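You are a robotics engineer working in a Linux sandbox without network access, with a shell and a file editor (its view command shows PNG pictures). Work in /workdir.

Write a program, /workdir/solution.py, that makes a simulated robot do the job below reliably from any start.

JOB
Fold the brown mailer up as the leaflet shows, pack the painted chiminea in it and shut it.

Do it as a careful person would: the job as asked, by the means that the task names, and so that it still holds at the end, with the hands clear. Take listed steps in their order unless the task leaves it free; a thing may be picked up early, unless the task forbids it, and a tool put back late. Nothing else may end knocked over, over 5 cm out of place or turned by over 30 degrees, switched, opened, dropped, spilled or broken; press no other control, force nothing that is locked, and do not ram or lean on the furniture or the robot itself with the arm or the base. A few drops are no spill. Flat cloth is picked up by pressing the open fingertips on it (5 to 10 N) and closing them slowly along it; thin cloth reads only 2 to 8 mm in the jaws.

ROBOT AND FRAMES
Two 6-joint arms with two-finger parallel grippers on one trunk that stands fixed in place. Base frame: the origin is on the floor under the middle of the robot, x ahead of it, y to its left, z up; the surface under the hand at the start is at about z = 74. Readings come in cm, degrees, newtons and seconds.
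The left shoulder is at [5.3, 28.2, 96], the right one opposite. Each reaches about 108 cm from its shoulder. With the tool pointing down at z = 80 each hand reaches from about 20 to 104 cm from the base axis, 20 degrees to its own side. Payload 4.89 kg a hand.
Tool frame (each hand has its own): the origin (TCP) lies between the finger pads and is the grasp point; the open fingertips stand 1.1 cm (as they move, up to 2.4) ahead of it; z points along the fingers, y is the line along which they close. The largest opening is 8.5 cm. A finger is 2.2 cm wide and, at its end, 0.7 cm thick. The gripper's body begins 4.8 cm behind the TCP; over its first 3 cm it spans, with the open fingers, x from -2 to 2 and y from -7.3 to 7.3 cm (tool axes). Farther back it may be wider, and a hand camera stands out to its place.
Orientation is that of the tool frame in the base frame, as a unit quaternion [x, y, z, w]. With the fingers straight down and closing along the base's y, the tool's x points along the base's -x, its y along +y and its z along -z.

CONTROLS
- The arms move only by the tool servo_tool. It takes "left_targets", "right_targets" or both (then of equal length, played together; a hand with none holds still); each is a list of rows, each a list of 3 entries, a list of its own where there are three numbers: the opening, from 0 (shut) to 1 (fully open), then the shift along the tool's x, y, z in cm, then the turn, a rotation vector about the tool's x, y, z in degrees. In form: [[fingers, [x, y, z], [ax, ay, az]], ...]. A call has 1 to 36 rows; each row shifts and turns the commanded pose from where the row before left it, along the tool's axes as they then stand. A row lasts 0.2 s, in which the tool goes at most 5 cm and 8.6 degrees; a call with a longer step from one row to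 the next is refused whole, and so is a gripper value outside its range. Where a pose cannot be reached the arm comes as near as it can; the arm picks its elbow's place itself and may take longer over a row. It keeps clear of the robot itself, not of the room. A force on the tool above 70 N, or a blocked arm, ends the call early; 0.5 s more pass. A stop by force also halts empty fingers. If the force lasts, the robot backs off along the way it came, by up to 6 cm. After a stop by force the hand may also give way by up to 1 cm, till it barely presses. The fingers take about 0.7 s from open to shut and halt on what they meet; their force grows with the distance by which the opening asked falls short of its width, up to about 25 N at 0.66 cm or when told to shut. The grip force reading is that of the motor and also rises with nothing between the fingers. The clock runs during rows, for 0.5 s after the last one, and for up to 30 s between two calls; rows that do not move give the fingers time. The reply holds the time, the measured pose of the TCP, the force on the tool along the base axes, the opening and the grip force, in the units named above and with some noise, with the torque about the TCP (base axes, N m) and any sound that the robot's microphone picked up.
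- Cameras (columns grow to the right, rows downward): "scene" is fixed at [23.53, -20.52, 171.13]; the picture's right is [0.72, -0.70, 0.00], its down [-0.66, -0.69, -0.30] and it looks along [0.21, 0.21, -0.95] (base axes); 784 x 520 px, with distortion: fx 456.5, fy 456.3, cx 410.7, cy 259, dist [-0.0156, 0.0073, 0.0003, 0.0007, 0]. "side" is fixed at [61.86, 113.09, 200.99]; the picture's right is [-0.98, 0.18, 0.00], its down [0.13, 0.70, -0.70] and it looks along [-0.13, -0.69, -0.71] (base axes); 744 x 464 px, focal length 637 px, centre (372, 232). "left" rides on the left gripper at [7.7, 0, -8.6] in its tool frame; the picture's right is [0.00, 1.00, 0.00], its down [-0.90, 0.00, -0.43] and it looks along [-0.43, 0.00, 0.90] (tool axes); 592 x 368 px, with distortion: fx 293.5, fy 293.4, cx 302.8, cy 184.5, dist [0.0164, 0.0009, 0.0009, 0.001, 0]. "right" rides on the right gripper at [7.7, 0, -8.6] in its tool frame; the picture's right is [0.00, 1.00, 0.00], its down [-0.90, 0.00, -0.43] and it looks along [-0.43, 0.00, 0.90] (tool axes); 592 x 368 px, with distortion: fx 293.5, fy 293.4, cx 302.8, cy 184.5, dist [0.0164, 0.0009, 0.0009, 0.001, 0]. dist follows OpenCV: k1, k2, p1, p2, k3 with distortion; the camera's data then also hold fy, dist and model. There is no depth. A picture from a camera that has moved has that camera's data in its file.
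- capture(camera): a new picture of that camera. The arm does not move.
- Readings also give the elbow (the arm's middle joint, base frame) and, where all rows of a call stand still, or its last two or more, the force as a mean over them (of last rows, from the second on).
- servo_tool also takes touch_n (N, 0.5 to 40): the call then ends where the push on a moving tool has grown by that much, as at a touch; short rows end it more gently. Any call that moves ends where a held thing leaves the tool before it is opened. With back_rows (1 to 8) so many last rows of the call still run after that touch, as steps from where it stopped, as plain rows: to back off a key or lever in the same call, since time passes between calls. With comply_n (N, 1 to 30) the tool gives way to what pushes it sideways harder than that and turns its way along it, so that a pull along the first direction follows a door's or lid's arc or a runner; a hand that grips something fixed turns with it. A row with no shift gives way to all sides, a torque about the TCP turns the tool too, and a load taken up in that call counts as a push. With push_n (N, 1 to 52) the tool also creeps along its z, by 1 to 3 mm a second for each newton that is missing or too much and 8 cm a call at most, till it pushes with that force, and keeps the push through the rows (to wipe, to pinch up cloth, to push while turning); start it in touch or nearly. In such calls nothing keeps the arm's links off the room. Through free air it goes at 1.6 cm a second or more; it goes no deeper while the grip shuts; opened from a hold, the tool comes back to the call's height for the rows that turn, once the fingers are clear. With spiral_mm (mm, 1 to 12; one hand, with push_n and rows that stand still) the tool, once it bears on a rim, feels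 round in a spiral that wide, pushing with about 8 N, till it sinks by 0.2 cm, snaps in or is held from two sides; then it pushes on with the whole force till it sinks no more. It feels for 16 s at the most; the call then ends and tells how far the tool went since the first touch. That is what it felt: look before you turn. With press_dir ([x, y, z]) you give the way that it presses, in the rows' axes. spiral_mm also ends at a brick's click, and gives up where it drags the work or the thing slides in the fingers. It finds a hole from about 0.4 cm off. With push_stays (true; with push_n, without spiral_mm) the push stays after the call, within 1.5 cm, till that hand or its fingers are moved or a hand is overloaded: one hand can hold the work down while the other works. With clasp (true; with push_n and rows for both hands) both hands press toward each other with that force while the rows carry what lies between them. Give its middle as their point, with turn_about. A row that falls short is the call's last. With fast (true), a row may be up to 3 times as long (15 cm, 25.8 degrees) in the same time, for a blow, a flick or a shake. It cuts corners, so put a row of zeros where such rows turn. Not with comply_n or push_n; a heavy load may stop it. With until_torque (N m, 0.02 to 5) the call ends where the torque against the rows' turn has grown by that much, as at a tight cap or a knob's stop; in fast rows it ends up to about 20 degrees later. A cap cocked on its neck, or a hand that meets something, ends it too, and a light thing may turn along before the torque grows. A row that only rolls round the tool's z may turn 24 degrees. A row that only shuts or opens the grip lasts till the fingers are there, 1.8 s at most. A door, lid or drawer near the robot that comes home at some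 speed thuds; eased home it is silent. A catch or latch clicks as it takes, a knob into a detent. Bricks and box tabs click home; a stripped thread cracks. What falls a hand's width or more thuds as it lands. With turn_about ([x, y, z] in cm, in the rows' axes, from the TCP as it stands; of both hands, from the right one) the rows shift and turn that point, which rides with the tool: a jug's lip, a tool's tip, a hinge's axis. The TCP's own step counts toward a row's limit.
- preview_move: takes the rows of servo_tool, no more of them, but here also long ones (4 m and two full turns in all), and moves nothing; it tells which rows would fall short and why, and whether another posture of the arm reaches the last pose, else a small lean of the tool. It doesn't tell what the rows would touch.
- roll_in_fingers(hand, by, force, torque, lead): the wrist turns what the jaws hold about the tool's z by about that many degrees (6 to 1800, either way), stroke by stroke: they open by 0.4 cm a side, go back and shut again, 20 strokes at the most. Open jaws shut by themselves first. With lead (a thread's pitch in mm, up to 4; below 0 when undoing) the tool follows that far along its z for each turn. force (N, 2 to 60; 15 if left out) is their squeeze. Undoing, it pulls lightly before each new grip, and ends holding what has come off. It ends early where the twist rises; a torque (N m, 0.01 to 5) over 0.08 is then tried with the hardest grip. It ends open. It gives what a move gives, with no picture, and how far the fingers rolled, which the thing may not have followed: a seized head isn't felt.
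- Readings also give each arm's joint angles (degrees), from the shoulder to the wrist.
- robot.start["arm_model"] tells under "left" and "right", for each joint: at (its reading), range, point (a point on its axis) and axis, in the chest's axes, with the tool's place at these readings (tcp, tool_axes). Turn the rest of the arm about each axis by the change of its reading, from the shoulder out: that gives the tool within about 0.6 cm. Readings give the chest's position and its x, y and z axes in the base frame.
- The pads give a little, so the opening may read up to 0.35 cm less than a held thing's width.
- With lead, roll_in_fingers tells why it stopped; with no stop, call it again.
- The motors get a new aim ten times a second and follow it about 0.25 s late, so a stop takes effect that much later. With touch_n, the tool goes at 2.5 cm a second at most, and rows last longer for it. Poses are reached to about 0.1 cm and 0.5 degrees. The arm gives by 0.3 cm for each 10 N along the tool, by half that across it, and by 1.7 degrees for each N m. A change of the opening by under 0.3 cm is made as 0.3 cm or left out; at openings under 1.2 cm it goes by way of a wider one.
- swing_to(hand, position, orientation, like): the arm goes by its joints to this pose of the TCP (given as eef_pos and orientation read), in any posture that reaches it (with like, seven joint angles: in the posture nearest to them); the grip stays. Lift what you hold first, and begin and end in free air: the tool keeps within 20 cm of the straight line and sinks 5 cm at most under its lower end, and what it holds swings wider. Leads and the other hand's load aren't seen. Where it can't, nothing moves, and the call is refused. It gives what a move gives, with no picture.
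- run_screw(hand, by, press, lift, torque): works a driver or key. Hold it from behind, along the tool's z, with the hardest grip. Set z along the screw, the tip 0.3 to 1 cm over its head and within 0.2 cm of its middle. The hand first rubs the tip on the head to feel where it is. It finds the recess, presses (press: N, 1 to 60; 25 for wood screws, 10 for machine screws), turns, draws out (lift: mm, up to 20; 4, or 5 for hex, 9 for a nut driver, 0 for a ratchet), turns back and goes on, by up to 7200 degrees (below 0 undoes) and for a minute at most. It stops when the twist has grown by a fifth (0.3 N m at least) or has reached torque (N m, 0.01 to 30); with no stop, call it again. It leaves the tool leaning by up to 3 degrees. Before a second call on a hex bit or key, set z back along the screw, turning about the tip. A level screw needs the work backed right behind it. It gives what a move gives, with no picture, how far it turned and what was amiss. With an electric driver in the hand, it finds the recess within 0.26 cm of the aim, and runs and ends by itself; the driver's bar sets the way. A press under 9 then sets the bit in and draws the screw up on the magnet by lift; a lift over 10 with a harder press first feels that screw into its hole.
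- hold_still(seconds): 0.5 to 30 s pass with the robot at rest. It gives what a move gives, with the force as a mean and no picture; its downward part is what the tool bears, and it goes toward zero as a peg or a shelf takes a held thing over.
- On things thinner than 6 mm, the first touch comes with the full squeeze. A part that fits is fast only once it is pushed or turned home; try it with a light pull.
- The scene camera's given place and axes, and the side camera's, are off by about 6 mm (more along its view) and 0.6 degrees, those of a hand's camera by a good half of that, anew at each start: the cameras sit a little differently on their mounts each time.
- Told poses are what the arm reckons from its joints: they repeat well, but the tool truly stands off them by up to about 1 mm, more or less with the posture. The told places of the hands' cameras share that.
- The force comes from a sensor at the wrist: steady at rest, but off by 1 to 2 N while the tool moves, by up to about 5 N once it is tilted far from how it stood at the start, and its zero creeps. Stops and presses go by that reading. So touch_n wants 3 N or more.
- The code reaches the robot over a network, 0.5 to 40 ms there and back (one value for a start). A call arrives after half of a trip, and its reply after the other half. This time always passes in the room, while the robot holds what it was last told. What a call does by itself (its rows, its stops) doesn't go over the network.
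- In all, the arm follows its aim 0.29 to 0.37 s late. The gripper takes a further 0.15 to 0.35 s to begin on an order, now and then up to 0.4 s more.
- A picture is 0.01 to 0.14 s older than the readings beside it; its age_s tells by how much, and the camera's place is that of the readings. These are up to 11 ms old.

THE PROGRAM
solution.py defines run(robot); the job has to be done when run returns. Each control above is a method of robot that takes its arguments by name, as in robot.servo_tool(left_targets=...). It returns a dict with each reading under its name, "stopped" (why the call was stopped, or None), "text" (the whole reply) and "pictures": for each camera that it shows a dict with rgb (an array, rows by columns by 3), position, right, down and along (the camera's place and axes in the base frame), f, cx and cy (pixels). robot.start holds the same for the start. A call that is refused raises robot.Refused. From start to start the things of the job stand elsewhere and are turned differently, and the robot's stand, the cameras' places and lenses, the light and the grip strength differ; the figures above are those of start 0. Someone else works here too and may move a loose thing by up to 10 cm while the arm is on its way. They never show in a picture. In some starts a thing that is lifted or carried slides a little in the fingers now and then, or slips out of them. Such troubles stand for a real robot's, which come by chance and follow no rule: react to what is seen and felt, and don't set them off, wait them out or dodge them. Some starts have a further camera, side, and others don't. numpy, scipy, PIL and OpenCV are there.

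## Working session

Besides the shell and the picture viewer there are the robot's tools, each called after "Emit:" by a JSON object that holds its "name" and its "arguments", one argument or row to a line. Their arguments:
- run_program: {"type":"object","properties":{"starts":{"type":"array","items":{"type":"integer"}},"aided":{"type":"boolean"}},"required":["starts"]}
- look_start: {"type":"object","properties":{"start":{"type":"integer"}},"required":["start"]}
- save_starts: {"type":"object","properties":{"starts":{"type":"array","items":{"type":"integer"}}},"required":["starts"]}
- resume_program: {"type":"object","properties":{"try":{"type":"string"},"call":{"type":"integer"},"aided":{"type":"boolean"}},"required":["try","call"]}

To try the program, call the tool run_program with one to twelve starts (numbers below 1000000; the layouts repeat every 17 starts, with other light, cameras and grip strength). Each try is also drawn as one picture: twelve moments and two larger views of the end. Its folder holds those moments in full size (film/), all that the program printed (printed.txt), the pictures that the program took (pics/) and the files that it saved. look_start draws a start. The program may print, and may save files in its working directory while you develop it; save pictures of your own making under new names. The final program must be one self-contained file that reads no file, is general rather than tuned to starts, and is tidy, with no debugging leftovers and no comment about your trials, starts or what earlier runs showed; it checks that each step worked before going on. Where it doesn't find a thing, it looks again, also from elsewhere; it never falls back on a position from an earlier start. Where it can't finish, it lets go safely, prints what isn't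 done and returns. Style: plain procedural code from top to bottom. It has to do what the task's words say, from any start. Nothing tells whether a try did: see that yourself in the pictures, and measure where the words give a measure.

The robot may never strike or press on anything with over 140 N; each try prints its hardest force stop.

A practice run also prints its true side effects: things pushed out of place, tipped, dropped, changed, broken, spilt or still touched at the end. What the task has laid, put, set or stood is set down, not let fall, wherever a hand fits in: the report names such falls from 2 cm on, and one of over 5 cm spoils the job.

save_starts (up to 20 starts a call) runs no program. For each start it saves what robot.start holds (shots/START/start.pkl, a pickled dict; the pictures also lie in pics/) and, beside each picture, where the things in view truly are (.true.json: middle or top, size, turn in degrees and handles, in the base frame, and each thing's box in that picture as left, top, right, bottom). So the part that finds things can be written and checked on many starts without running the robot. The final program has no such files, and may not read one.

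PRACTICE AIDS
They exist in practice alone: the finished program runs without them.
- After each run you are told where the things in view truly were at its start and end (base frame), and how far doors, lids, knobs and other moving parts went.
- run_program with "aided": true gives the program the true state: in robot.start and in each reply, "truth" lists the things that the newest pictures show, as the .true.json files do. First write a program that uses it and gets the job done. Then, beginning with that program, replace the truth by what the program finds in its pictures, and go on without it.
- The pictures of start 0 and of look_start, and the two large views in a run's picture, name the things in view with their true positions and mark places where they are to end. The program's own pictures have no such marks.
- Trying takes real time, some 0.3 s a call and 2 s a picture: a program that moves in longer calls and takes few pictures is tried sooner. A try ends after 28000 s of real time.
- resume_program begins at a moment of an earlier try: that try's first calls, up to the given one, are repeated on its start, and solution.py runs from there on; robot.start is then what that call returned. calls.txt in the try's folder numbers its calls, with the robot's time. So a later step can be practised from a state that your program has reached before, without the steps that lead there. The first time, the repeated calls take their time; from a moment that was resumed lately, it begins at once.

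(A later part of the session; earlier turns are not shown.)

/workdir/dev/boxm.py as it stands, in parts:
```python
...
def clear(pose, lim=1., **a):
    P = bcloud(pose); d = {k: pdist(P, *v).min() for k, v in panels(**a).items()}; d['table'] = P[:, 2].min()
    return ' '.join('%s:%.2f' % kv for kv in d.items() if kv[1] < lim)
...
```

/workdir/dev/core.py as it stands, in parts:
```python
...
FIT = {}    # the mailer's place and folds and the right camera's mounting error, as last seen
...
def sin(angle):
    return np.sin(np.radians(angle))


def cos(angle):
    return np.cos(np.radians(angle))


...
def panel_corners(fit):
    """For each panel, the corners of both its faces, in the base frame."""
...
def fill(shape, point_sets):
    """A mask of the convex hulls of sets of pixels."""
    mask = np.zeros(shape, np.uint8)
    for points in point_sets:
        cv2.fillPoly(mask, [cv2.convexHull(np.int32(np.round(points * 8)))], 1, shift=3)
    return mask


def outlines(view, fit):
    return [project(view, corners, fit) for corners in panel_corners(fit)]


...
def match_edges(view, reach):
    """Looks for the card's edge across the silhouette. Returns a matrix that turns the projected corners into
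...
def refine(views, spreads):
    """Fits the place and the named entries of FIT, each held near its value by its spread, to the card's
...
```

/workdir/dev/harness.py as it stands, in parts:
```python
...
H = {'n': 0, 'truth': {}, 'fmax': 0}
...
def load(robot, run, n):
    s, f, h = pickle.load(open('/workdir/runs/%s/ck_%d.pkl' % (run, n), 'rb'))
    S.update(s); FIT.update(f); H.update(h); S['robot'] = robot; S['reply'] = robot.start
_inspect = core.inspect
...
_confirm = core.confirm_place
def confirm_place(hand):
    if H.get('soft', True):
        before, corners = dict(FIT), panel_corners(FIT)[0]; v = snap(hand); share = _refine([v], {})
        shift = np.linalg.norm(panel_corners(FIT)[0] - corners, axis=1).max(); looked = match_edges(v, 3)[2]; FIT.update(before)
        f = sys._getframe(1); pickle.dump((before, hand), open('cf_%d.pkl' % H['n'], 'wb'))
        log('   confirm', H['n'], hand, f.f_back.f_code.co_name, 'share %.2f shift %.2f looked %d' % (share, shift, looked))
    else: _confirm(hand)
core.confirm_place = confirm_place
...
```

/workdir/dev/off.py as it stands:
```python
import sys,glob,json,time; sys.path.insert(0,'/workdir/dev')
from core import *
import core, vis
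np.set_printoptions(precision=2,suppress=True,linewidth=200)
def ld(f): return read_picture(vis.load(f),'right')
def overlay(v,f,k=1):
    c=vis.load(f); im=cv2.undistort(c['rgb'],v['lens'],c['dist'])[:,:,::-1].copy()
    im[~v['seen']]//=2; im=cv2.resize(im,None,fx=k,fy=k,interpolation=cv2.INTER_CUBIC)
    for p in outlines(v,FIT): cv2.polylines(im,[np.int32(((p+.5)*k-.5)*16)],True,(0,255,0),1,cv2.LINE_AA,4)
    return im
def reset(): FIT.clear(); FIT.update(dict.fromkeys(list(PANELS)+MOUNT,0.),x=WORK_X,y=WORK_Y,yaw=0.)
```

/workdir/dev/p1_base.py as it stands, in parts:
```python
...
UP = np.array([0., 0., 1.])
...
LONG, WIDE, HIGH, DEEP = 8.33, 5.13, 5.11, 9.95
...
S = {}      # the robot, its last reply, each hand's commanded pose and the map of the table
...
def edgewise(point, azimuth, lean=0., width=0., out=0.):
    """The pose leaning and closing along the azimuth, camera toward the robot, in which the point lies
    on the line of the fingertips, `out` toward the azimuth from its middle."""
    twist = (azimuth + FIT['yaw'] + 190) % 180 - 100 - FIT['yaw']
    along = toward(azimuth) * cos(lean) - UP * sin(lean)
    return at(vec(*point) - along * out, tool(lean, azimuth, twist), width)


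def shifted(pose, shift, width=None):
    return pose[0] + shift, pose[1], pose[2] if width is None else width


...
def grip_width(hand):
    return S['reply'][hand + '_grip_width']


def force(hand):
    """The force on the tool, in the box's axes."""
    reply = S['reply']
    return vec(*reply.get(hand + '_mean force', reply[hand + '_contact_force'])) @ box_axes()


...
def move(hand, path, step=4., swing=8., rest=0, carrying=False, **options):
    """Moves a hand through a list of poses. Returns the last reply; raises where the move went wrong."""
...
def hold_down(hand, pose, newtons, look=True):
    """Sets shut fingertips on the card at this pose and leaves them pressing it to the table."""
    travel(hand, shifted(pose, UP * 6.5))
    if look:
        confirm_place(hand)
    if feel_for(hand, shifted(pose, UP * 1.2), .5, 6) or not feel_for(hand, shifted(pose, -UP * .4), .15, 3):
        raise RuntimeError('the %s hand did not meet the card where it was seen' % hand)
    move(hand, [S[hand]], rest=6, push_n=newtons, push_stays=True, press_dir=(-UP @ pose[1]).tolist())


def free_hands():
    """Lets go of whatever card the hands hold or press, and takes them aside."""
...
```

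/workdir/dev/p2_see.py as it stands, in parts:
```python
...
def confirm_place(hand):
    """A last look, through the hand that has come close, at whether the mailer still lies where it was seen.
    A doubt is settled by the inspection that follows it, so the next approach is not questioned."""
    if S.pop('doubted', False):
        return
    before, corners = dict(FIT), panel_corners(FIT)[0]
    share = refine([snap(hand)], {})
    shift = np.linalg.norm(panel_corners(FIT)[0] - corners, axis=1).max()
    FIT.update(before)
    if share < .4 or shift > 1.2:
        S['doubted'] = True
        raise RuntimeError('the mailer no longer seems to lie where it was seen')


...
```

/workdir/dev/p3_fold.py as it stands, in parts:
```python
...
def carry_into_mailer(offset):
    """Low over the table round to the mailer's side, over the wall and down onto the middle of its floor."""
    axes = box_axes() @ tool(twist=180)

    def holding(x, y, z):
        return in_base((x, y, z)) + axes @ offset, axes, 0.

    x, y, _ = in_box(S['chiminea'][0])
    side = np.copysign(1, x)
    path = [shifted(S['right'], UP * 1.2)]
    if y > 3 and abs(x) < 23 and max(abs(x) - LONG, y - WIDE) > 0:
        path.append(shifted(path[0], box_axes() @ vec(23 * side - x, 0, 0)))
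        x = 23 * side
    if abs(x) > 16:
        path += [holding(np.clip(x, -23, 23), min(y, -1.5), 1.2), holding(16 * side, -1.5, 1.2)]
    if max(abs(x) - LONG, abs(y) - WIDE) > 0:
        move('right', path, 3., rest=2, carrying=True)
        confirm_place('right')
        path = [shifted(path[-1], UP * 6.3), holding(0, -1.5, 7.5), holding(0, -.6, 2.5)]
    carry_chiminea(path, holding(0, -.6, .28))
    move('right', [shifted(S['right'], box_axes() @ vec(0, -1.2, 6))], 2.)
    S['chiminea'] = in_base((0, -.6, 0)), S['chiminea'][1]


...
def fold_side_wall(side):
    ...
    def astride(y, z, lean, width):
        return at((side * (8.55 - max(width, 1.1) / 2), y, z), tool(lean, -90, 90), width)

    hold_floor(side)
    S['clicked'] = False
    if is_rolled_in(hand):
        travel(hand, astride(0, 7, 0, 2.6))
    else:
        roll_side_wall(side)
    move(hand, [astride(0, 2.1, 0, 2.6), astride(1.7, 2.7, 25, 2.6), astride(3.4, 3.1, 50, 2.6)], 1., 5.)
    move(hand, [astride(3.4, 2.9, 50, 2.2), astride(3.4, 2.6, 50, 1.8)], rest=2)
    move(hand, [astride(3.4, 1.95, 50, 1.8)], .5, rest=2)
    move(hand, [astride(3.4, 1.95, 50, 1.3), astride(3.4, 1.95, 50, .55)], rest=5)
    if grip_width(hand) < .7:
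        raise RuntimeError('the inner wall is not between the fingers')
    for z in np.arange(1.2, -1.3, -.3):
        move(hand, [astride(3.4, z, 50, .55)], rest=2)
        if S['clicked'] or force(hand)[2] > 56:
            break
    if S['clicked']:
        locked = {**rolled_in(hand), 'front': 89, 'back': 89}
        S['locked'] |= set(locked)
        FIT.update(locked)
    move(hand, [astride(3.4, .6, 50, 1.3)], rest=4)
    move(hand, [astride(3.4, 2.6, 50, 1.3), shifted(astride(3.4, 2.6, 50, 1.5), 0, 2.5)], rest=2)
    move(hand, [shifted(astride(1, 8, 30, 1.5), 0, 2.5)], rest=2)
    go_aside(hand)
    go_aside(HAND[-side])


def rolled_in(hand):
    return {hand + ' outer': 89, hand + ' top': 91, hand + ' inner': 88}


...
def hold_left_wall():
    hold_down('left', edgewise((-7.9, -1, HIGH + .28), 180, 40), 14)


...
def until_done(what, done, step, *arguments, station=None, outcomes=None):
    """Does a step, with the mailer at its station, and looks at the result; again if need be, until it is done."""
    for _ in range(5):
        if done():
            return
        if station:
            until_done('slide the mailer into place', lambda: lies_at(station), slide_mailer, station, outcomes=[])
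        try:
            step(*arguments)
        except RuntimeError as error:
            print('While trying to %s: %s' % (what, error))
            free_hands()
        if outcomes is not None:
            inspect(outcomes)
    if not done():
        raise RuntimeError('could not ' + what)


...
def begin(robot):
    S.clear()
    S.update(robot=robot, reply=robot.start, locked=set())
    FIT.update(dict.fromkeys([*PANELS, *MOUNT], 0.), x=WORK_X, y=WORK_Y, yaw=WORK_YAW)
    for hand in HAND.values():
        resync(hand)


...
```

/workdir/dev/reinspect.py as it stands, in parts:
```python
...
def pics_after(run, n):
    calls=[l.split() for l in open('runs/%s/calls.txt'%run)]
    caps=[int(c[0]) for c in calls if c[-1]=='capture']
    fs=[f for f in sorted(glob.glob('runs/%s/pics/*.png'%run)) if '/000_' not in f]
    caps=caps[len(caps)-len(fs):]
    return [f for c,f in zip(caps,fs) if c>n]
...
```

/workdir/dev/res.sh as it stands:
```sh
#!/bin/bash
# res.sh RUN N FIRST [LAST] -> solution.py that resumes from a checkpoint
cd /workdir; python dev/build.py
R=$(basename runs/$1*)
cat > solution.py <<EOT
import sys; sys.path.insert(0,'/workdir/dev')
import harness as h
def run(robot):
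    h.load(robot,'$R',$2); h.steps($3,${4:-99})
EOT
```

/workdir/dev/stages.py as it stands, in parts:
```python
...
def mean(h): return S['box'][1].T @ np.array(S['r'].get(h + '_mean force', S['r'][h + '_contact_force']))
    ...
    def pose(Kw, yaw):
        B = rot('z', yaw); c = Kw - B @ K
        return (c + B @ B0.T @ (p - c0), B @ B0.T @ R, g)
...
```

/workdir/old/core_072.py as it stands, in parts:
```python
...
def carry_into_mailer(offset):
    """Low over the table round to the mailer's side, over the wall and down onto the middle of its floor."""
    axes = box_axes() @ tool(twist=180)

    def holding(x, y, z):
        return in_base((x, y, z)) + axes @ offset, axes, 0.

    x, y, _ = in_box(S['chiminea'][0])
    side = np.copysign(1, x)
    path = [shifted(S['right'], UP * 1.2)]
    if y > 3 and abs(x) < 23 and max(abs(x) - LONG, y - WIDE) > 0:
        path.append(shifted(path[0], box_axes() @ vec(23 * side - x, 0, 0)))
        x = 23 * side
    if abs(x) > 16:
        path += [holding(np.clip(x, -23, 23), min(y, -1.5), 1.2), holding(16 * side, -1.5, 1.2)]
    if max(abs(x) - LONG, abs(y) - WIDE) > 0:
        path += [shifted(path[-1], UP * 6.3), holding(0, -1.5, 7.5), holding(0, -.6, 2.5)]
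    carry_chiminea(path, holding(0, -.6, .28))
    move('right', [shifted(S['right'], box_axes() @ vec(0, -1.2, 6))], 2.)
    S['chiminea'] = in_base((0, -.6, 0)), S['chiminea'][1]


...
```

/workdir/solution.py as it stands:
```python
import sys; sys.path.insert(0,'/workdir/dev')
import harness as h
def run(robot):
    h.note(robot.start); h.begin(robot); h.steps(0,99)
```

```bash
cd /workdir && cat > dev/sides.py <<'EOF'
# sides.py RUNS... : table of the side-wall step
import sys,glob,re
for pre in sys.argv[1:]:
  for d in sorted(glob.glob('/workdir/runs/%s*'%pre)):
    L=open(d+'/log.txt').read().split('\n'); ang={}; rows=[]; cur=None
    for l in L:
        if not l: continue
        p=l.split('|'); head=p[0].split(); ang.update(dict(re.findall(r'(\w+)=(-?\d+)',p[-1])))
        if len(head)<4 or head[2]!='servo_tool': continue
        fn=head[3].split(':')[0]
        act=[x for x in p[1:-1] if x.startswith('*')]
        if fn=='roll_side_wall' or (fn=='fold_side_wall'):
            h=act[0][1].upper(); n=[float(x) for x in re.findall(r'-?\d+\.?\d*',act[0])]
            s='%s z%.1f F%.0f,%.0f w%.1f %s/%s/%s'%('r' if fn[0]=='r' else 'f',n[2],abs(n[3]),n[5],n[6],ang.get(h+'o'),ang.get(h+'t'),ang.get(h+'i'))
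            if cur is None: cur=[h,head[0],ang.get('F'),ang.get('B')]; rows.append(cur)
            cur.append(s)
        elif fn=='go_aside': cur=None
    for r in rows:
        k=max(i for i,x in enumerate(r) if str(x).startswith('r ')) if any(str(x).startswith('r ') for x in r) else 4
        print(d[-11:],*r[:4],' | '.join(x[2:] for x in r[k:k+5]))
EOF
python dev/sides.py 072 073
```

```text
072_start40 R #200 87 86 z2.0 F2,0 w2.6 90/13/139 | z3.2 F0,0 w2.6 90/10/139 | z2.7 F5,4 w2.0 90/26/134 | z2.2 F4,5 w1.9 90/34/130 | z2.1 F2,3 w1.8 91/36/130
072_start40 L #242 89 89 z2.0 F1,3 w2.5 90/10/141 | z3.2 F1,4 w2.5 90/9/141 | z2.8 F4,9 w1.9 90/27/134 | z2.2 F0,3 w1.9 90/33/131 | z2.2 F3,7 w1.9 90/34/130
072_start41 R #218 86 86 z2.0 F2,3 w2.5 90/15/137 | z3.1 F2,3 w2.5 90/13/136 | z2.8 F4,7 w2.0 90/26/134 | z2.1 F4,8 w2.0 90/34/130 | z2.1 F4,3 w1.9 90/34/130
072_start41 L #261 88 89 z2.0 F2,4 w2.5 90/12/140 | z3.1 F0,2 w2.5 90/9/141 | z2.8 F5,6 w2.0 90/24/135 | z2.2 F0,0 w1.9 90/34/130 | z2.2 F1,4 w1.8 90/35/130
072_start42 R #216 87 86 z2.0 F3,1 w2.5 90/18/137 | z3.2 F1,1 w2.4 90/15/138 | z2.8 F6,4 w1.9 91/29/133 | z2.1 F4,6 w1.9 91/36/130 | z1.9 F7,2 w1.0 91/55/123
072_start42 L #257 89 89 z2.0 F1,0 w2.8 90/13/137 | z3.1 F2,1 w2.6 90/10/138 | z2.8 F2,6 w1.9 90/28/133 | z2.2 F1,0 w1.9 90/33/131 | z2.2 F1,5 w1.9 90/35/130
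072_start43 R #228 87 86 z2.0 F2,2 w2.5 90/14/139 | z3.1 F1,4 w2.5 90/12/139 | z2.8 F6,8 w1.9 90/30/132 | z2.7 F4,6 w1.9 91/32/132 | z2.1 F4,8 w1.9 91/38/129
072_start43 L #270 89 89 z2.1 F0,3 w2.5 90/9/141 | z3.1 F2,2 w2.5 90/7/141 | z2.9 F2,9 w1.9 90/26/134 | z2.2 F0,0 w1.9 90/34/130 | z2.2 F0,4 w1.9 90/35/130
072_start44 R #234 87 85 z2.0 F2,1 w2.5 90/15/138 | z3.1 F1,2 w2.4 90/11/139 | z2.6 F4,4 w1.9 90/29/132 | z2.1 F1,1 w1.9 90/35/130 | z2.1 F5,3 w1.8 91/36/130
072_start44 L #277 89 89 z2.0 F0,3 w2.5 90/10/140 | z3.3 F1,0 w2.5 90/8/140 | z2.6 F7,2 w2.0 91/26/134 | z2.3 F3,6 w1.8 91/35/130 | z2.2 F0,5 w1.7 90/38/129
072_start45 R #217 87 86 z2.0 F1,1 w2.6 90/23/134 | z3.1 F1,0 w2.6 90/21/134 | z2.8 F7,3 w1.9 91/33/131 | z2.1 F4,2 w1.8 91/40/128 | z1.9 F8,0 w0.9 90/58/121
072_start45 L #258 89 89 z2.0 F2,1 w2.6 90/10/141 | z3.2 F1,3 w2.5 90/7/141 | z2.9 F2,8 w1.9 90/27/134 | z2.3 F2,9 w1.9 90/35/130 | z2.2 F1,6 w1.8 90/36/130
073_start46 R #215 87 86 z2.0 F1,3 w2.6 90/12/140 | z3.2 F2,3 w2.6 90/8/141 | z2.7 F6,5 w1.9 90/28/133 | z2.2 F4,8 w1.9 90/34/130 | z2.1 F1,5 w1.9 90/34/130
073_start46 L #260 89 89 z2.1 F2,4 w2.4 90/12/140 | z3.1 F0,-0 w2.8 90/8/141 | z2.6 F4,1 w1.9 90/28/133 | z2.1 F2,4 w1.9 90/38/128 | z2.0 F3,3 w1.9 90/37/129
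073_start47 R #237 87 84 z2.0 F1,0 w2.5 90/15/137 | z3.1 F0,1 w2.7 90/12/136 | z2.7 F4,2 w2.0 90/26/134 | z2.3 F1,9 w1.8 90/36/129 | z2.2 F1,5 w1.8 90/38/128
073_start47 L #283 89 89 z2.0 F3,0 w2.6 90/12/140 | z3.2 F0,2 w2.5 90/10/140 | z2.7 F6,5 w1.9 90/28/133 | z2.2 F0,-0 w1.8 90/36/130 | z2.1 F2,4 w1.8 90/37/129
073_start48 R #201 88 86 z2.0 F2,2 w2.5 90/16/138 | z3.2 F1,4 w2.5 90/13/139 | z2.8 F5,8 w1.9 90/29/132 | z2.7 F5,5 w1.8 91/32/132 | z2.1 F2,7 w1.8 91/39/129
073_start48 L #244 89 89 z1.9 F1,1 w2.6 90/10/141 | z3.2 F1,3 w2.6 90/7/141 | z2.9 F4,10 w1.9 90/27/134 | z2.4 F2,12 w1.9 90/32/131 | z2.0 F2,4 w1.0 91/56/123
073_start49 R #213 87 85 z2.0 F0,0 w2.5 90/14/138 | z3.2 F4,2 w2.5 90/10/140 | z2.8 F5,7 w1.8 90/33/130 | z2.4 F4,0 w1.8 90/37/129 | z2.4 F3,13 w1.8 90/37/129
073_start49 L #261 89 89 z2.0 F4,3 w2.6 91/15/139 | z3.1 F4,4 w2.6 90/12/140 | z2.7 F8,6 w1.9 91/28/134 | z2.1 F7,8 w1.8 91/34/131 | z1.9 F8,5 w0.9 90/58/122
073_start50 R #238 87 85 z2.1 F2,2 w2.6 89/98/56 | z3.2 F2,4 w2.6 88/98/54 | z3.1 F8,11 w2.1 89/97/63 | z2.9 F7,25 w2.1 89/97/63 | z2.9 F15,23 w1.9 89/90/73
073_start50 R #269 87 86 z2.6 F9,16 w3.4 54/52/70 | z2.6 F0,0 w3.5 54/53/68
073_start50 R #289 88 85 z2.3 F4,7 w3.5 51/51/71 | z3.7 F3,18 w3.5 48/57/65 | z3.6 F11,28 w3.5 46/58/65 | z3.5 F6,42 w3.5 45/62/61 | z3.4 F11,39 w3.5 42/62/62
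073_start50 R #326 90 88 z2.5 F4,11 w3.5 51/55/67 | z3.7 F1,18 w3.5 48/59/64 | z3.6 F5,26 w3.5 45/59/64 | z3.4 F0,39 w3.5 43/66/57 | z3.3 F1,37 w3.5 40/53/72
073_start50 R #352 88 79 z2.6 F10,13 w3.4 55/47/75 | z3.8 F6,21 w3.6 52/53/69 | z3.8 F15,30 w3.6 51/54/69 | z3.7 F11,46 w3.6 50/55/68 | z3.7 F16,44 w3.7 48/55/68
073_start56 R #214 86 85 z2.0 F1,1 w2.4 90/15/138 | z3.1 F1,1 w2.4 90/12/139 | z2.8 F6,4 w1.9 90/30/132 | z2.7 F4,3 w1.9 90/30/132 | z2.1 F4,4 w1.9 91/35/130
073_start56 L #260 89 89 z2.0 F3,3 w2.6 90/12/140 | z3.1 F2,0 w2.6 90/9/141 | z2.7 F8,4 w2.0 90/26/134 | z2.7 F5,2 w1.9 90/28/133 | z2.7 F5,2 w1.9 91/29/133
```

```bash
cd /workdir && cat > dev/sides2.py <<'EOF'
import sys,glob,re
for pre in sys.argv[1:]:
  for d in sorted(glob.glob('/workdir/runs/%s*'%pre)):
    L=open(d+'/log.txt').read().split('\n'); ang={}; out=[]; last=None
    for l in L:
        if not l: continue
        p=l.split('|'); head=p[0].split(); new=dict(re.findall(r'(\w+)=(-?\d+)',p[-1])); ang.update(new)
        if len(head)<5 or head[2]!='servo_tool': continue
        fn=head[3].split(':')[0]; fn2=head[4].split(':')[0]
        act=[x for x in p[1:-1] if x.startswith('*')]
        if fn=='roll_side_wall' or (fn=='turn_up' and fn2=='roll_side_wall'):
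            h=act[0][1].upper(); s='%s/%s/%s'%(ang.get(h+'o',0),ang.get(h+'t',0),ang.get(h+'i',0))
            if (h,s)!=last and s!='0/0/0': out.append(s+('!' if 'stopped' in l else '')); last=(h,s)
        elif fn=='fold_side_wall' and out: print(d[-11:],last[0],' '.join(out)); out=[]
EOF
python dev/sides2.py 071 072 073 | cut -c1-150; ls runs/073_start50 | head -50 | tr '\n' ' '
```

```text
071_start34 R 0/15/22 0/15/6 0/17/34 6/15/60 6/4/28 60/13/52 90/26/134
071_start34 L 0/15/22 0/15/6 0/15/37 5/14/60 5/2/28 60/11/51 90/32/131! 91/32/132
071_start35 R 0/15/23 0/15/6 0/16/33 4/15/60 4/4/28 57/13/55 90/34/130!
071_start35 L 0/15/24 0/15/6 0/15/36 4/12/63 4/12/30 59/10/55 90/34/130!
071_start36 R 0/15/24 0/15/7 0/16/35 2/13/65 2/3/31 58/12/56 90/25/134! 90/28/133
071_start36 L 0/15/23 0/15/6 0/15/37 2/11/67 2/11/32 57/9/58 90/25/134!
071_start37 R 0/15/24 0/15/6 0/15/36 4/12/65 4/12/30 55/10/60 90/32/129!
071_start37 L 0/14/23 0/14/6 0/15/35 4/11/65 4/11/31 57/10/60 90/34/130!
071_start38 R 0/2/0 0/15/23 0/15/6 0/16/35 2/14/63 2/4/30 55/13/57 90/26/134
071_start38 L 0/15/23 0/15/6 0/15/37 4/12/67 4/2/32 60/10/57 90/23/135
071_start39 R 0/2/0 0/15/22 0/15/6 0/17/34 7/16/57 7/4/26 61/13/49 91/29/133
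071_start39 L 0/14/24 0/14/6 0/15/37 6/12/60 6/12/28 62/9/51 91/27/134
072_start40 R 0/2/0 0/15/24 0/15/7 0/15/6 0/15/35 6/12/59 6/12/27 61/10/51 90/13/139
072_start40 L 0/14/23 0/14/6 0/15/37 7/12/61 7/12/28 61/10/52 90/10/141
072_start41 R 0/16/22 0/16/6 0/17/34 5/15/59 5/4/28 57/14/53 90/15/137
072_start41 L 0/15/23 0/15/6 0/15/37 4/12/63 4/12/30 57/11/58 90/12/140
072_start42 R 0/2/0 0/15/23 0/15/6 0/16/35 5/15/57 5/4/26 59/13/50 90/18/137
072_start42 L 0/15/22 0/15/6 0/16/36 6/14/60 6/3/28 63/11/49 90/13/137!
072_start43 R 0/15/23 0/15/6 0/15/36 5/13/60 5/2/28 56/12/56 90/14/139
072_start43 L 0/15/23 0/15/6 0/15/37 4/12/64 4/12/30 60/9/54 90/9/141!
072_start44 R 0/15/24 0/15/6 0/15/35 7/12/60 7/12/28 59/11/55 90/15/138
072_start44 L 0/15/22 0/15/6 0/14/36 7/12/61 7/12/28 63/9/51 90/10/140
072_start45 R 0/2/0 0/16/22 0/16/6 0/17/35 6/16/54 6/4/24 58/15/49 90/23/134
072_start45 L 0/14/24 0/14/7 0/15/37 8/12/62 8/12/29 64/9/52 90/10/141!
073_start46 R 0/15/24 0/15/7 0/15/38 2/11/67 2/11/32 53/11/64 90/12/140
073_start46 L 0/15/22 0/15/6 0/15/38 2/11/67 2/11/32 56/10/59 90/12/140
073_start47 R 0/16/23 0/16/6 2/17/32 6/16/59 6/4/27 60/13/51 90/15/137!
073_start47 L 0/14/22 0/14/6 0/15/38 6/13/59 6/13/27 61/10/51 90/12/140
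073_start48 R 0/2/0 0/16/22 0/16/6 0/17/32 0/15/61 0/4/29 54/14/56 90/16/138
073_start48 L 0/15/22 0/15/6 0/15/38 4/11/68 4/11/32 57/10/61 90/10/141!
073_start49 R 0/15/24 0/15/6 0/15/35 8/12/62 8/12/29 61/10/54 90/14/138!
073_start49 L 0/15/22 0/15/6 0/15/38 5/12/60 5/12/28 58/10/55 91/15/139
073_start50 R 0/2/0 0/16/22 0/16/5 0/18/32 9/20/48 9/7/21 62/17/40 89/98/56
073_start50 R 51/54/64 54/52/70
073_start50 R 46/55/61 51/51/71
073_start50 R 40/56/61 51/55/67
073_start50 R 40/51/56 55/47/75
073_start56 R 0/16/23 0/16/6 0/17/34 2/14/63 2/4/30 55/14/57 90/15/138
073_start56 L 0/15/22 0/15/6 0/15/38 0/11/66 0/11/31 56/10/59 90/12/140
calls.txt cf_130.pkl cf_142.pkl cf_157.pkl cf_172.pkl cf_184.pkl cf_199.pkl cf_215.pkl cf_264.pkl cf_284.pkl cf_309.pkl cf_321.pkl cf_33.pkl cf_347.pkl cf_70.pkl cf_82.pkl ck_128.pkl ck_139.pkl ck_155.pkl ck_170.pkl ck_181.pkl ck_197.pkl ck_212.pkl ck_261.pkl ck_281.pkl ck_30.pkl ck_307.pkl ck_318.pkl ck_344.pkl ck_370.pkl ck_68.pkl ck_80.pkl dev.txt film film.png log.txt pics pre_124.pkl pre_135.pkl pre_151.pkl pre_166.pkl pre_177.pkl pre_193.pkl pre_208.pkl pre_257.pkl pre_26.pkl pre_277.pkl pre_303.pkl pre_314.pkl pre_340.pkl 
```

```bash
cd /workdir && cat dev/reinspect.py; ls runs/073_start49/pics | head -8; sed -n 1,12p runs/073_start49/calls.txt | cut -c1-150
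```

```text
# usage: reinspect.py RUN N  -> repeats the inspection that began after call N offline
import sys, pickle, os; sys.path.insert(0,'/workdir/dev')
from off import *
def pics_after(run, n):
    calls=[l.split() for l in open('runs/%s/calls.txt'%run)]
    caps=[int(c[0]) for c in calls if c[-1]=='capture']
    fs=[f for f in sorted(glob.glob('runs/%s/pics/*.png'%run)) if '/000_' not in f]
    caps=caps[len(caps)-len(fs):]
    return [f for c,f in zip(caps,fs) if c>n]
def redo(run, n, out=None):
    fit,exp,locked=pickle.load(open('runs/%s/pre_%d.pkl'%(run,n),'rb'))
    if isinstance(exp,dict): exp=[exp] if exp else []
    if exp and exp[0].get('lid')==90 and len(exp)==1: exp+=[{'lid': 72, 'tuck': 102}, {'lid': 45, 'tuck': 60}]
    FIT.clear(); FIT.update(fit); S['locked']=locked
    fs=pics_after(run,n); used=[]
    def photo(*a,**k):
        f=fs[len(used)]; used.append((f,ld(f))); return used[-1][1]
    core.photograph=photo; core.go_aside=lambda h:None
    t=time.time()
    try: core.inspect(exp)
    except (RuntimeError,IndexError) as e: print(e)
    print(n,'%.2f %.2f %.2f'%(FIT['x'],FIT['y'],FIT['yaw'])," ".join("%s=%.0f"%("".join(w[0] for w in k.split()),FIT[k]) for k in PANELS if FIT[k]),'%.1fs'%(time.time()-t))
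    if out: cv2.imwrite(out,np.vstack([overlay(v,f,2)[60:-60,150:-150] for f,v in used]))
    return used
if __name__=='__main__':
    run=os.path.basename(glob.glob('runs/%s*'%sys.argv[1])[0])
    for n in sys.argv[2:]: redo(run,int(n),'/tmp/a.png')
000_left.json
000_left.png
000_right.json
000_right.png
000_scene.json
000_scene.png
000_side.json
000_side.png
1 2.7 s servo_tool
2 7.1 s servo_tool
3 7.2 s capture
4 8.8 s servo_tool
5 8.9 s capture
6 12.2 s servo_tool
7 12.2 s capture
8 16.2 s servo_tool
9 16.3 s capture
10 21.8 s servo_tool
11 21.8 s capture
12 25.9 s servo_tool
```

```bash
cd /workdir && cat dev/off.py && cat > dev/cftest.py <<'EOF'
import sys, pickle; sys.path.insert(0,'/workdir/dev')
from reinspect import *
rng=np.random.default_rng(0)
def overlap(view, fit):
    inside=fill(view['seen'].shape, outlines(view, fit))>0
    near=(cv2.dilate(np.uint8(inside), np.ones((81,81)))>0)&view['seen']
    card=view['warmth']>.28
    wrong=cv2.erode(np.uint8((card!=inside)&near), np.ones((9,9)))
    return wrong.sum(), (inside&near).sum()
res={}
for d in sorted(glob.glob('runs/073*')):
    run=os.path.basename(d)
    for l in open(d+'/dev.txt'):
        if 'confirm' not in l: continue
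        w=l.split(); n=int(w[1]); fit,hand=pickle.load(open(d+'/cf_%d.pkl'%n,'rb'))
        f=pics_after(run,n-1)[0]; FIT.clear(); FIT.update(fit); v=ld(f)
        row=[overlap(v,fit)[0]]
        for dist in (1.5,2.5,4,8):
            for a in rng.uniform(0,360,3):
                row.append(overlap(v,{**fit,'x':fit['x']+dist*cos(a),'y':fit['y']+dist*sin(a)})[0])
        res.setdefault(w[3]+' '+hand,[]).append(row)
for k,r in res.items():
    r=np.array(r); print(k,len(r),'null max',np.sort(r[:,0])[-3:],*['d%s min %d med %d'%(d,r[:,1+3*i:4+3*i].min(),np.median(r[:,1+3*i:4+3*i])) for i,d in enumerate((1.5,2.5,4,8))])
EOF
python dev/cftest.py
```

```text
import sys,glob,json,time; sys.path.insert(0,'/workdir/dev')
from core import *
import core, vis
np.set_printoptions(precision=2,suppress=True,linewidth=200)
def ld(f): return read_picture(vis.load(f),'right')
def overlay(v,f,k=1):
    c=vis.load(f); im=cv2.undistort(c['rgb'],v['lens'],c['dist'])[:,:,::-1].copy()
    im[~v['seen']]//=2; im=cv2.resize(im,None,fx=k,fy=k,interpolation=cv2.INTER_CUBIC)
    for p in outlines(v,FIT): cv2.polylines(im,[np.int32(((p+.5)*k-.5)*16)],True,(0,255,0),1,cv2.LINE_AA,4)
    return im
def reset(): FIT.clear(); FIT.update(dict.fromkeys(list(PANELS)+MOUNT,0.),x=WORK_X,y=WORK_Y,yaw=0.)
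fold_front_wall left 5 null max [  842   844 17573] d1.5 min 116 med 1533 d2.5 min 190 med 1668 d4 min 251 med 4306 d8 min 6218 med 10584
until_done right 11 null max [  0   1 108] d1.5 min 231 med 1862 d2.5 min 1217 med 6335 d4 min 2886 med 10540 d8 min 8221 med 15593
fold_back_wall right 6 null max [  0   2 527] d1.5 min 1029 med 3158 d2.5 min 2447 med 3633 d4 min 3282 med 8891 d8 min 5212 med 11303
hold_floor left 22 null max [4619 4705 4764] d1.5 min 633 med 5598 d2.5 min 2845 med 10216 d4 min 2657 med 14654 d8 min 7251 med 17750
hold_floor right 17 null max [ 699 2820 2898] d1.5 min 3701 med 8258 d2.5 min 7029 med 13894 d4 min 8669 med 16473 d8 min 11256 med 21227
move_chiminea right 5 null max [ 0  0 58] d1.5 min 0 med 0 d2.5 min 0 med 241 d4 min 0 med 1409 d8 min 0 med 983
fold_wing left 5 null max [2440 3129 3414] d1.5 min 1552 med 3936 d2.5 min 2273 med 5173 d4 min 4033 med 8198 d8 min 5234 med 10718
fold_wing right 5 null max [1647 3507 3816] d1.5 min 2412 med 3275 d2.5 min 4477 med 5583 d4 min 6981 med 11166 d8 min 4701 med 13465
hold_left_wall left 15 null max [3164 3317 3358] d1.5 min 377 med 4649 d2.5 min 2732 med 8089 d4 min 5218 med 13117 d8 min 6798 med 18707
fold_tuck_flap right 5 null max [1907 3115 3342] d1.5 min 1747 med 3713 d2.5 min 2948 med 6481 d4 min 5625 med 12597 d8 min 6225 med 9924
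fold_front_wall right 1 null max [86] d1.5 min 128 med 780 d2.5 min 82 med 82 d4 min 82 med 3264 d8 min 130 med 7177
until_done left 1 null max [83] d1.5 min 1148 med 2138 d2.5 min 4659 med 4958 d4 min 8972 med 9072 d8 min 13307 med 37892
```

```bash
cd /workdir && cat > dev/cftest.py <<'EOF'
import sys, pickle; sys.path.insert(0,'/workdir/dev')
from reinspect import *
rng=np.random.default_rng(0)
def test(v, fit):
    FIT.clear(); FIT.update(fit); c=panel_corners(FIT)[0]
    share=refine([v],{}); return share, np.linalg.norm(panel_corners(FIT)[0]-c,axis=1).max(), match_edges(v,3)[2]
res={}
for d in sorted(glob.glob('runs/073*')):
    run=os.path.basename(d)
    for l in open(d+'/dev.txt'):
        if 'confirm' not in l or 'move_chim' in l: continue
        w=l.split(); n=int(w[1]); fit,hand=pickle.load(open(d+'/cf_%d.pkl'%n,'rb'))
        f=pics_after(run,n-1)[0]; FIT.clear(); FIT.update(fit); v=ld(f); v['hand']=hand
        row=[test(v,fit)]
        if row[0][0]<.47: print(run,n,hand,w[3],f,row[0])
        for dist in (1.5,2.5,4,8):
            for a in rng.uniform(0,360,2):
                row.append(test(v,{**fit,'x':fit['x']+dist*cos(a),'y':fit['y']+dist*sin(a)}))
        res.setdefault(hand,[]).append(row)
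pickle.dump(res,open('/tmp/cf.pkl','wb'))
for k,r in res.items():
    r=np.array(r)
    for sh,sf in ((.4,1.2),(.3,1.4),(.25,1.5),(.35,1.5)):
        a=(r[...,0]<sh)|(r[...,1]>sf)
        print(k,len(r),sh,sf,'null %.2f'%a[:,0].mean(),[round(a[:,1+2*i:3+2*i].mean(),2) for i in range(4)])
EOF
python dev/cftest.py
```

```text
073_start46 130 left hold_floor runs/073_start46/pics/163_left.png (np.float64(0.4645161290322581), np.float64(0.4700267733081193), np.int64(151))
073_start46 391 left hold_left_wall runs/073_start46/pics/444_left.png (np.float64(0.4537037037037037), np.float64(0.9559830376206786), np.int64(227))
073_start47 144 left hold_floor runs/073_start47/pics/178_left.png (np.float64(0.4147727272727273), np.float64(0.7846885923795591), np.int64(175))
073_start48 116 left hold_floor runs/073_start48/pics/146_left.png (np.float64(0.3111111111111111), np.float64(0.13222571303398942), np.int64(179))
073_start50 33 left fold_front_wall runs/073_start50/pics/042_left.png (np.float64(0.0), np.float64(0.0), np.int64(6))
left 48 0.4 1.2 null 0.06 [np.float64(0.83), np.float64(1.0), np.float64(1.0), np.float64(1.0)]
left 48 0.3 1.4 null 0.02 [np.float64(0.72), np.float64(1.0), np.float64(0.99), np.float64(0.99)]
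left 48 0.25 1.5 null 0.02 [np.float64(0.64), np.float64(0.99), np.float64(0.99), np.float64(0.99)]
left 48 0.35 1.5 null 0.04 [np.float64(0.66), np.float64(0.99), np.float64(1.0), np.float64(1.0)]
right 45 0.4 1.2 null 0.00 [np.float64(0.93), np.float64(0.99), np.float64(0.99), np.float64(1.0)]
right 45 0.3 1.4 null 0.00 [np.float64(0.87), np.float64(0.93), np.float64(0.97), np.float64(1.0)]
right 45 0.25 1.5 null 0.00 [np.float64(0.66), np.float64(0.93), np.float64(0.97), np.float64(0.97)]
right 45 0.35 1.5 null 0.00 [np.float64(0.68), np.float64(0.93), np.float64(0.97), np.float64(1.0)]
```

```bash
cd /workdir && python - <<'EOF'
import re
def sub(path, old, new):
    s=open(path).read(); assert s.count(old)==1,(path,old,s.count(old)); open(path,'w').write(s.replace(old,new))
sub('dev/p3_fold.py','''    move(hand, [astride(0, 2.1, 0, 2.6), astride(1.7, 2.7, 25, 2.6), astride(3.4, 3.1, 50, 2.6)], 1., 5.)
    move(hand, [astride(3.4, 2.9, 50, 2.2), astride(3.4, 2.6, 50, 1.8)], rest=2)
    move(hand, [astride(3.4, 1.95, 50, 1.8)], .5, rest=2)
    move(hand, [astride(3.4, 1.95, 50, 1.3), astride(3.4, 1.95, 50, .55)], rest=5)
    if grip_width(hand) < .7:
        raise RuntimeError('the inner wall is not between the fingers')
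    for z in np.arange(1.2, -1.3, -.3):
        move(hand, [astride(3.4, z, 50, .55)], rest=2)
        if S['clicked'] or force(hand)[2] > 56:
            break
    if S['clicked']:
        locked = {**rolled_in(hand), 'front': 89, 'back': 89}
        S['locked'] |= set(locked)
        FIT.update(locked)
    move(hand, [astride(3.4, .6, 50, 1.3)], rest=4)
    move(hand, [astride(3.4, 2.6, 50, 1.3), shifted(astride(3.4, 2.6, 50, 1.5), 0, 2.5)], rest=2)
    move(hand, [shifted(astride(1, 8, 30, 1.5), 0, 2.5)], rest=2)
''','''    leaning = [astride(0, 2.1, 0, 2.6), astride(1.7, 2.7, 25, 2.6), astride(3.4, 3.1, 50, 2.6)]
    for attempt in range(3):
        if attempt:
            move(hand, leaning[::-1], 1., 5.)
        move(hand, [astride(0, 1.5, 0, 2.6)], 1., rest=1)
        move(hand, [astride(0, z, 0, width) for z, width in ((1.6, 2.2), (1.7, 1.8), (1.8, 1.4), (1.9, 1), (2.1, .55))], rest=5)
        if not .7 < grip_width(hand) < 2:
            raise RuntimeError('the inner wall does not come down between the fingers')
        move(hand, [astride(0, 2.1, 0, 1.8), leaning[0]], rest=3)
        move(hand, leaning[1:], 1., 5.)
        move(hand, [astride(3.4, 2.9, 50, 2.2), astride(3.4, 2.6, 50, 1.8)], rest=2)
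        move(hand, [astride(3.4, 1.95, 50, 1.8)], .5, rest=2)
        move(hand, [astride(3.4, 1.95, 50, 1.3), astride(3.4, 1.95, 50, .55)], rest=5)
        for z in np.arange(1.2, -1.3, -.3):
            move(hand, [astride(3.4, z, 50, .55)], rest=2)
            if S['clicked'] or force(hand)[2] > 52:
                break
        move(hand, [astride(3.4, .6, 50, 1.3)], rest=4)
        move(hand, [astride(3.4, 2.6, 50, 1.3), shifted(astride(3.4, 2.6, 50, 1.5), 0, 2.5)], rest=2)
        if S['clicked']:
            locked = {**rolled_in(hand), 'front': 89, 'back': 89}
            S['locked'] |= set(locked)
            FIT.update(locked)
            break
    move(hand, [shifted(astride(1, 8, 30, 1.5), 0, 2.5)], rest=2)
''')
sub('dev/p3_fold.py','''    hold_down('left', edgewise((-7.9, -1, HIGH + .28), 180, 40), 14)''','''    """The tip of the upper finger presses on the wall's top, clear of the lid's way."""
    hold_down('left', edgewise((-7.95, -1, HIGH + .28), 180, 50, 2.6, -1.3), 14)''')
sub('dev/p3_fold.py','''        move('right', path, 3., rest=2, carrying=True)
        confirm_place('right')
        path = [shifted(path[-1], UP * 6.3), holding(0, -1.5, 7.5), holding(0, -.6, 2.5)]
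''','''        path += [shifted(path[-1], UP * 6.3), holding(0, -1.5, 7.5), holding(0, -.6, 2.5)]
''')
sub('dev/p3_fold.py','''            step(*arguments)
        except''','''            step(*arguments)
            S['doubted'] = False
        except''')
sub('dev/p3_fold.py','locked=set())','locked=set(), doubted=False)')
sub('dev/p2_see.py',"    if S.pop('doubted', False):","    if S['doubted']:")
sub('dev/p2_see.py',"share < .4 or shift > 1.2","share < .3 or shift > 1.35")
sub('dev/p1_base.py','''    """Sets shut fingertips on the card at this pose and leaves them pressing it to the table."""''','''    """Sets the fingertips on the card at this pose and leaves them pressing it to the table."""''')
sub('dev/p1_base.py','''press_dir=(-UP @ pose[1]).tolist())
''','''press_dir=(-UP @ pose[1]).tolist())
    if force(hand)[2] < newtons / 2:
        raise RuntimeError('the %s hand slid off the card' % hand)
''')
sub('dev/harness.py','''    if H.get('soft', True):
        before''','''    if True:
        before''')
sub('dev/harness.py','''    else: _confirm(hand)''','''    _snap = core.snap; core.snap = lambda h: v
    try: _confirm(hand)
    finally: core.snap = _snap''')
sub('dev/harness.py',"S.update(s); FIT","S['doubted'] = False; S.update(s); FIT")
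EOF
dev/res.sh 073_start50 212 3 4; cat solution.py
```

```text
import sys; sys.path.insert(0,'/workdir/dev')
import harness as h
def run(robot):
    h.load(robot,'073_start50',212); h.steps(3,4)
```

Emit:
{"name": "resume_program", "arguments": {
  "try": "073_start50",
  "call": 212,
  "aided": true
}}

```text
start 50: the program ran to its end; ended at 708 s after 96 calls; force stops 0; side effects: none; picture: runs/074_start50/film.png
truly, at the start (base frame, cm): brown mailer middle [30.9, 16.0, 74.1], turned -79.0 degrees; painted chiminea middle [38.6, -10.2, 75.3], turned -70.0 degrees; brown mailer inside top [31.3, 16.1, 74.3], turned -79.0 degrees; mailer leaflet middle [70.3, 26.6, 87.3], turned -94.0 degrees; brown mailer left lid wing middle [44.3, 27.7, 74.1], turned to 0.0 degrees (shut 90.0, open 0.0); brown mailer tuck flap middle [52.9, 20.2, 74.1], turned to -0.0 degrees (shut 90.0, open 0.0); brown mailer right lid wing middle [47.6, 10.0, 74.1], turned to 0.0 degrees (shut 90.0, open 0.0); brown mailer left back ear middle [36.4, 27.5, 74.1], turned to 0.0 degrees (shut 90.0, open 0.0); brown mailer lid middle [45.9, 18.9, 74.1], turned to -0.0 degrees (shut 90.0, open 0.0); brown mailer right back ear middle [40.2, 7.4, 74.1], turned to 0.0 degrees (shut 90.0, open 0.0); brown mailer right inner wall middle [33.9, -0.3, 74.1], turned to 0.0 degrees (shut 90.0, open 0.0); brown mailer right wall top middle [33.4, 2.5, 74.1], turned to -0.0 degrees (shut 90.0, open 0.0); brown mailer left inner wall middle [27.8, 32.3, 74.1], turned to -0.0 degrees (shut 90.0, open 0.0); brown mailer back wall middle [38.5, 17.5, 74.1], turned to -0.0 degrees (shut 90.0, open 0.0); brown mailer left wall top middle [28.3, 29.6, 74.1], turned to -0.0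 degrees (shut 90.0, open 0.0); drive roller middle [48.1, -44.5, 76.2], turned 179.0 degrees
truly, at the end (base frame, cm): brown mailer middle [46.3, 10.1, 74.1], turned -91.0 degrees; painted chiminea middle [36.3, -17.0, 75.3], turned -72.0 degrees; brown mailer inside top [46.7, 10.1, 74.3], turned -91.0 degrees; brown mailer right lid wing middle [53.4, 0.9, 83.9], turned to -1.0 degrees (shut 90.0, open 0.0); brown mailer right wall top middle [46.2, 2.0, 79.2], turned to 92.1 degrees (shut 90.0, open 0.0); brown mailer right outer wall middle [46.2, 1.7, 76.7], turned to 89.4 degrees (shut 90.0, open 0.0); brown mailer right front ear middle [43.2, 2.1, 76.6], turned to 89.4 degrees (shut 90.0, open 0.0); cap block middle [30.0, -38.0, 75.5], turned -90.0 degrees; brown mailer right inner wall middle [46.2, 2.4, 76.8], turned to 87.1 degrees (shut 90.0, open 0.0); brown mailer right back ear middle [49.1, 2.0, 76.6], turned to 89.4 degrees (shut 90.0, open 0.0); idle roller middle [41.1, -43.5, 76.2], turned -179.0 degrees; brown mailer left lid wing middle [53.6, 19.0, 84.0], turned to 0.2 degrees (shut 90.0, open 0.0); drive roller middle [48.1, -44.5, 76.2], turned 179.0 degrees; roller rest middle [44.5, -43.5, 74.6], turned -90.0 degrees; brown mailer left wall top middle [46.4, 18.1, 79.2], turned to 90.9 degrees (shut 90.0, open 0.0); brown mailer tuck flap middle [56.0, 9.9, 90.6], turned to 4.7 degrees (shut 90.0, open 0.0)
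truly, parts that move: brown mailer left lid wing turns from 90 (shut) to 0 (open) degrees: 0 at the start, 0 to 0.2 on the way, 0.2 at the end; brown mailer tuck flap turns from 90 (shut) to 0 (open) degrees: -0 at the start, -37.4 to 89.7 on the way, 4.7 at the end; brown mailer right lid wing turns from 90 (shut) to 0 (open) degrees: 0 at the start, -9.5 to 0.5 on the way, -1 at the end; brown mailer left back ear turns from 90 (shut) to 0 (open) degrees: 0 at the start, -78.8 to 168.5 on the way, 89.4 at the end; brown mailer lid turns from 90 (shut) to 0 (open) degrees: -0 at the start, -45.9 to 9.2 on the way, -21.8 at the end; brown mailer right back ear turns from 90 (shut) to 0 (open) degrees: 0 at the start, -78.8 to 169.2 on the way, 89.4 at the end; brown mailer right inner wall turns from 90 (shut) to 0 (open) degrees: 0 at the start, 0 to 136.9 on the way, 87.1 at the end; brown mailer right wall top turns from 90 (shut) to 0 (open) degrees: -0 at the start, -0.4 to 93.8 on the way, 92.1 at the end
```

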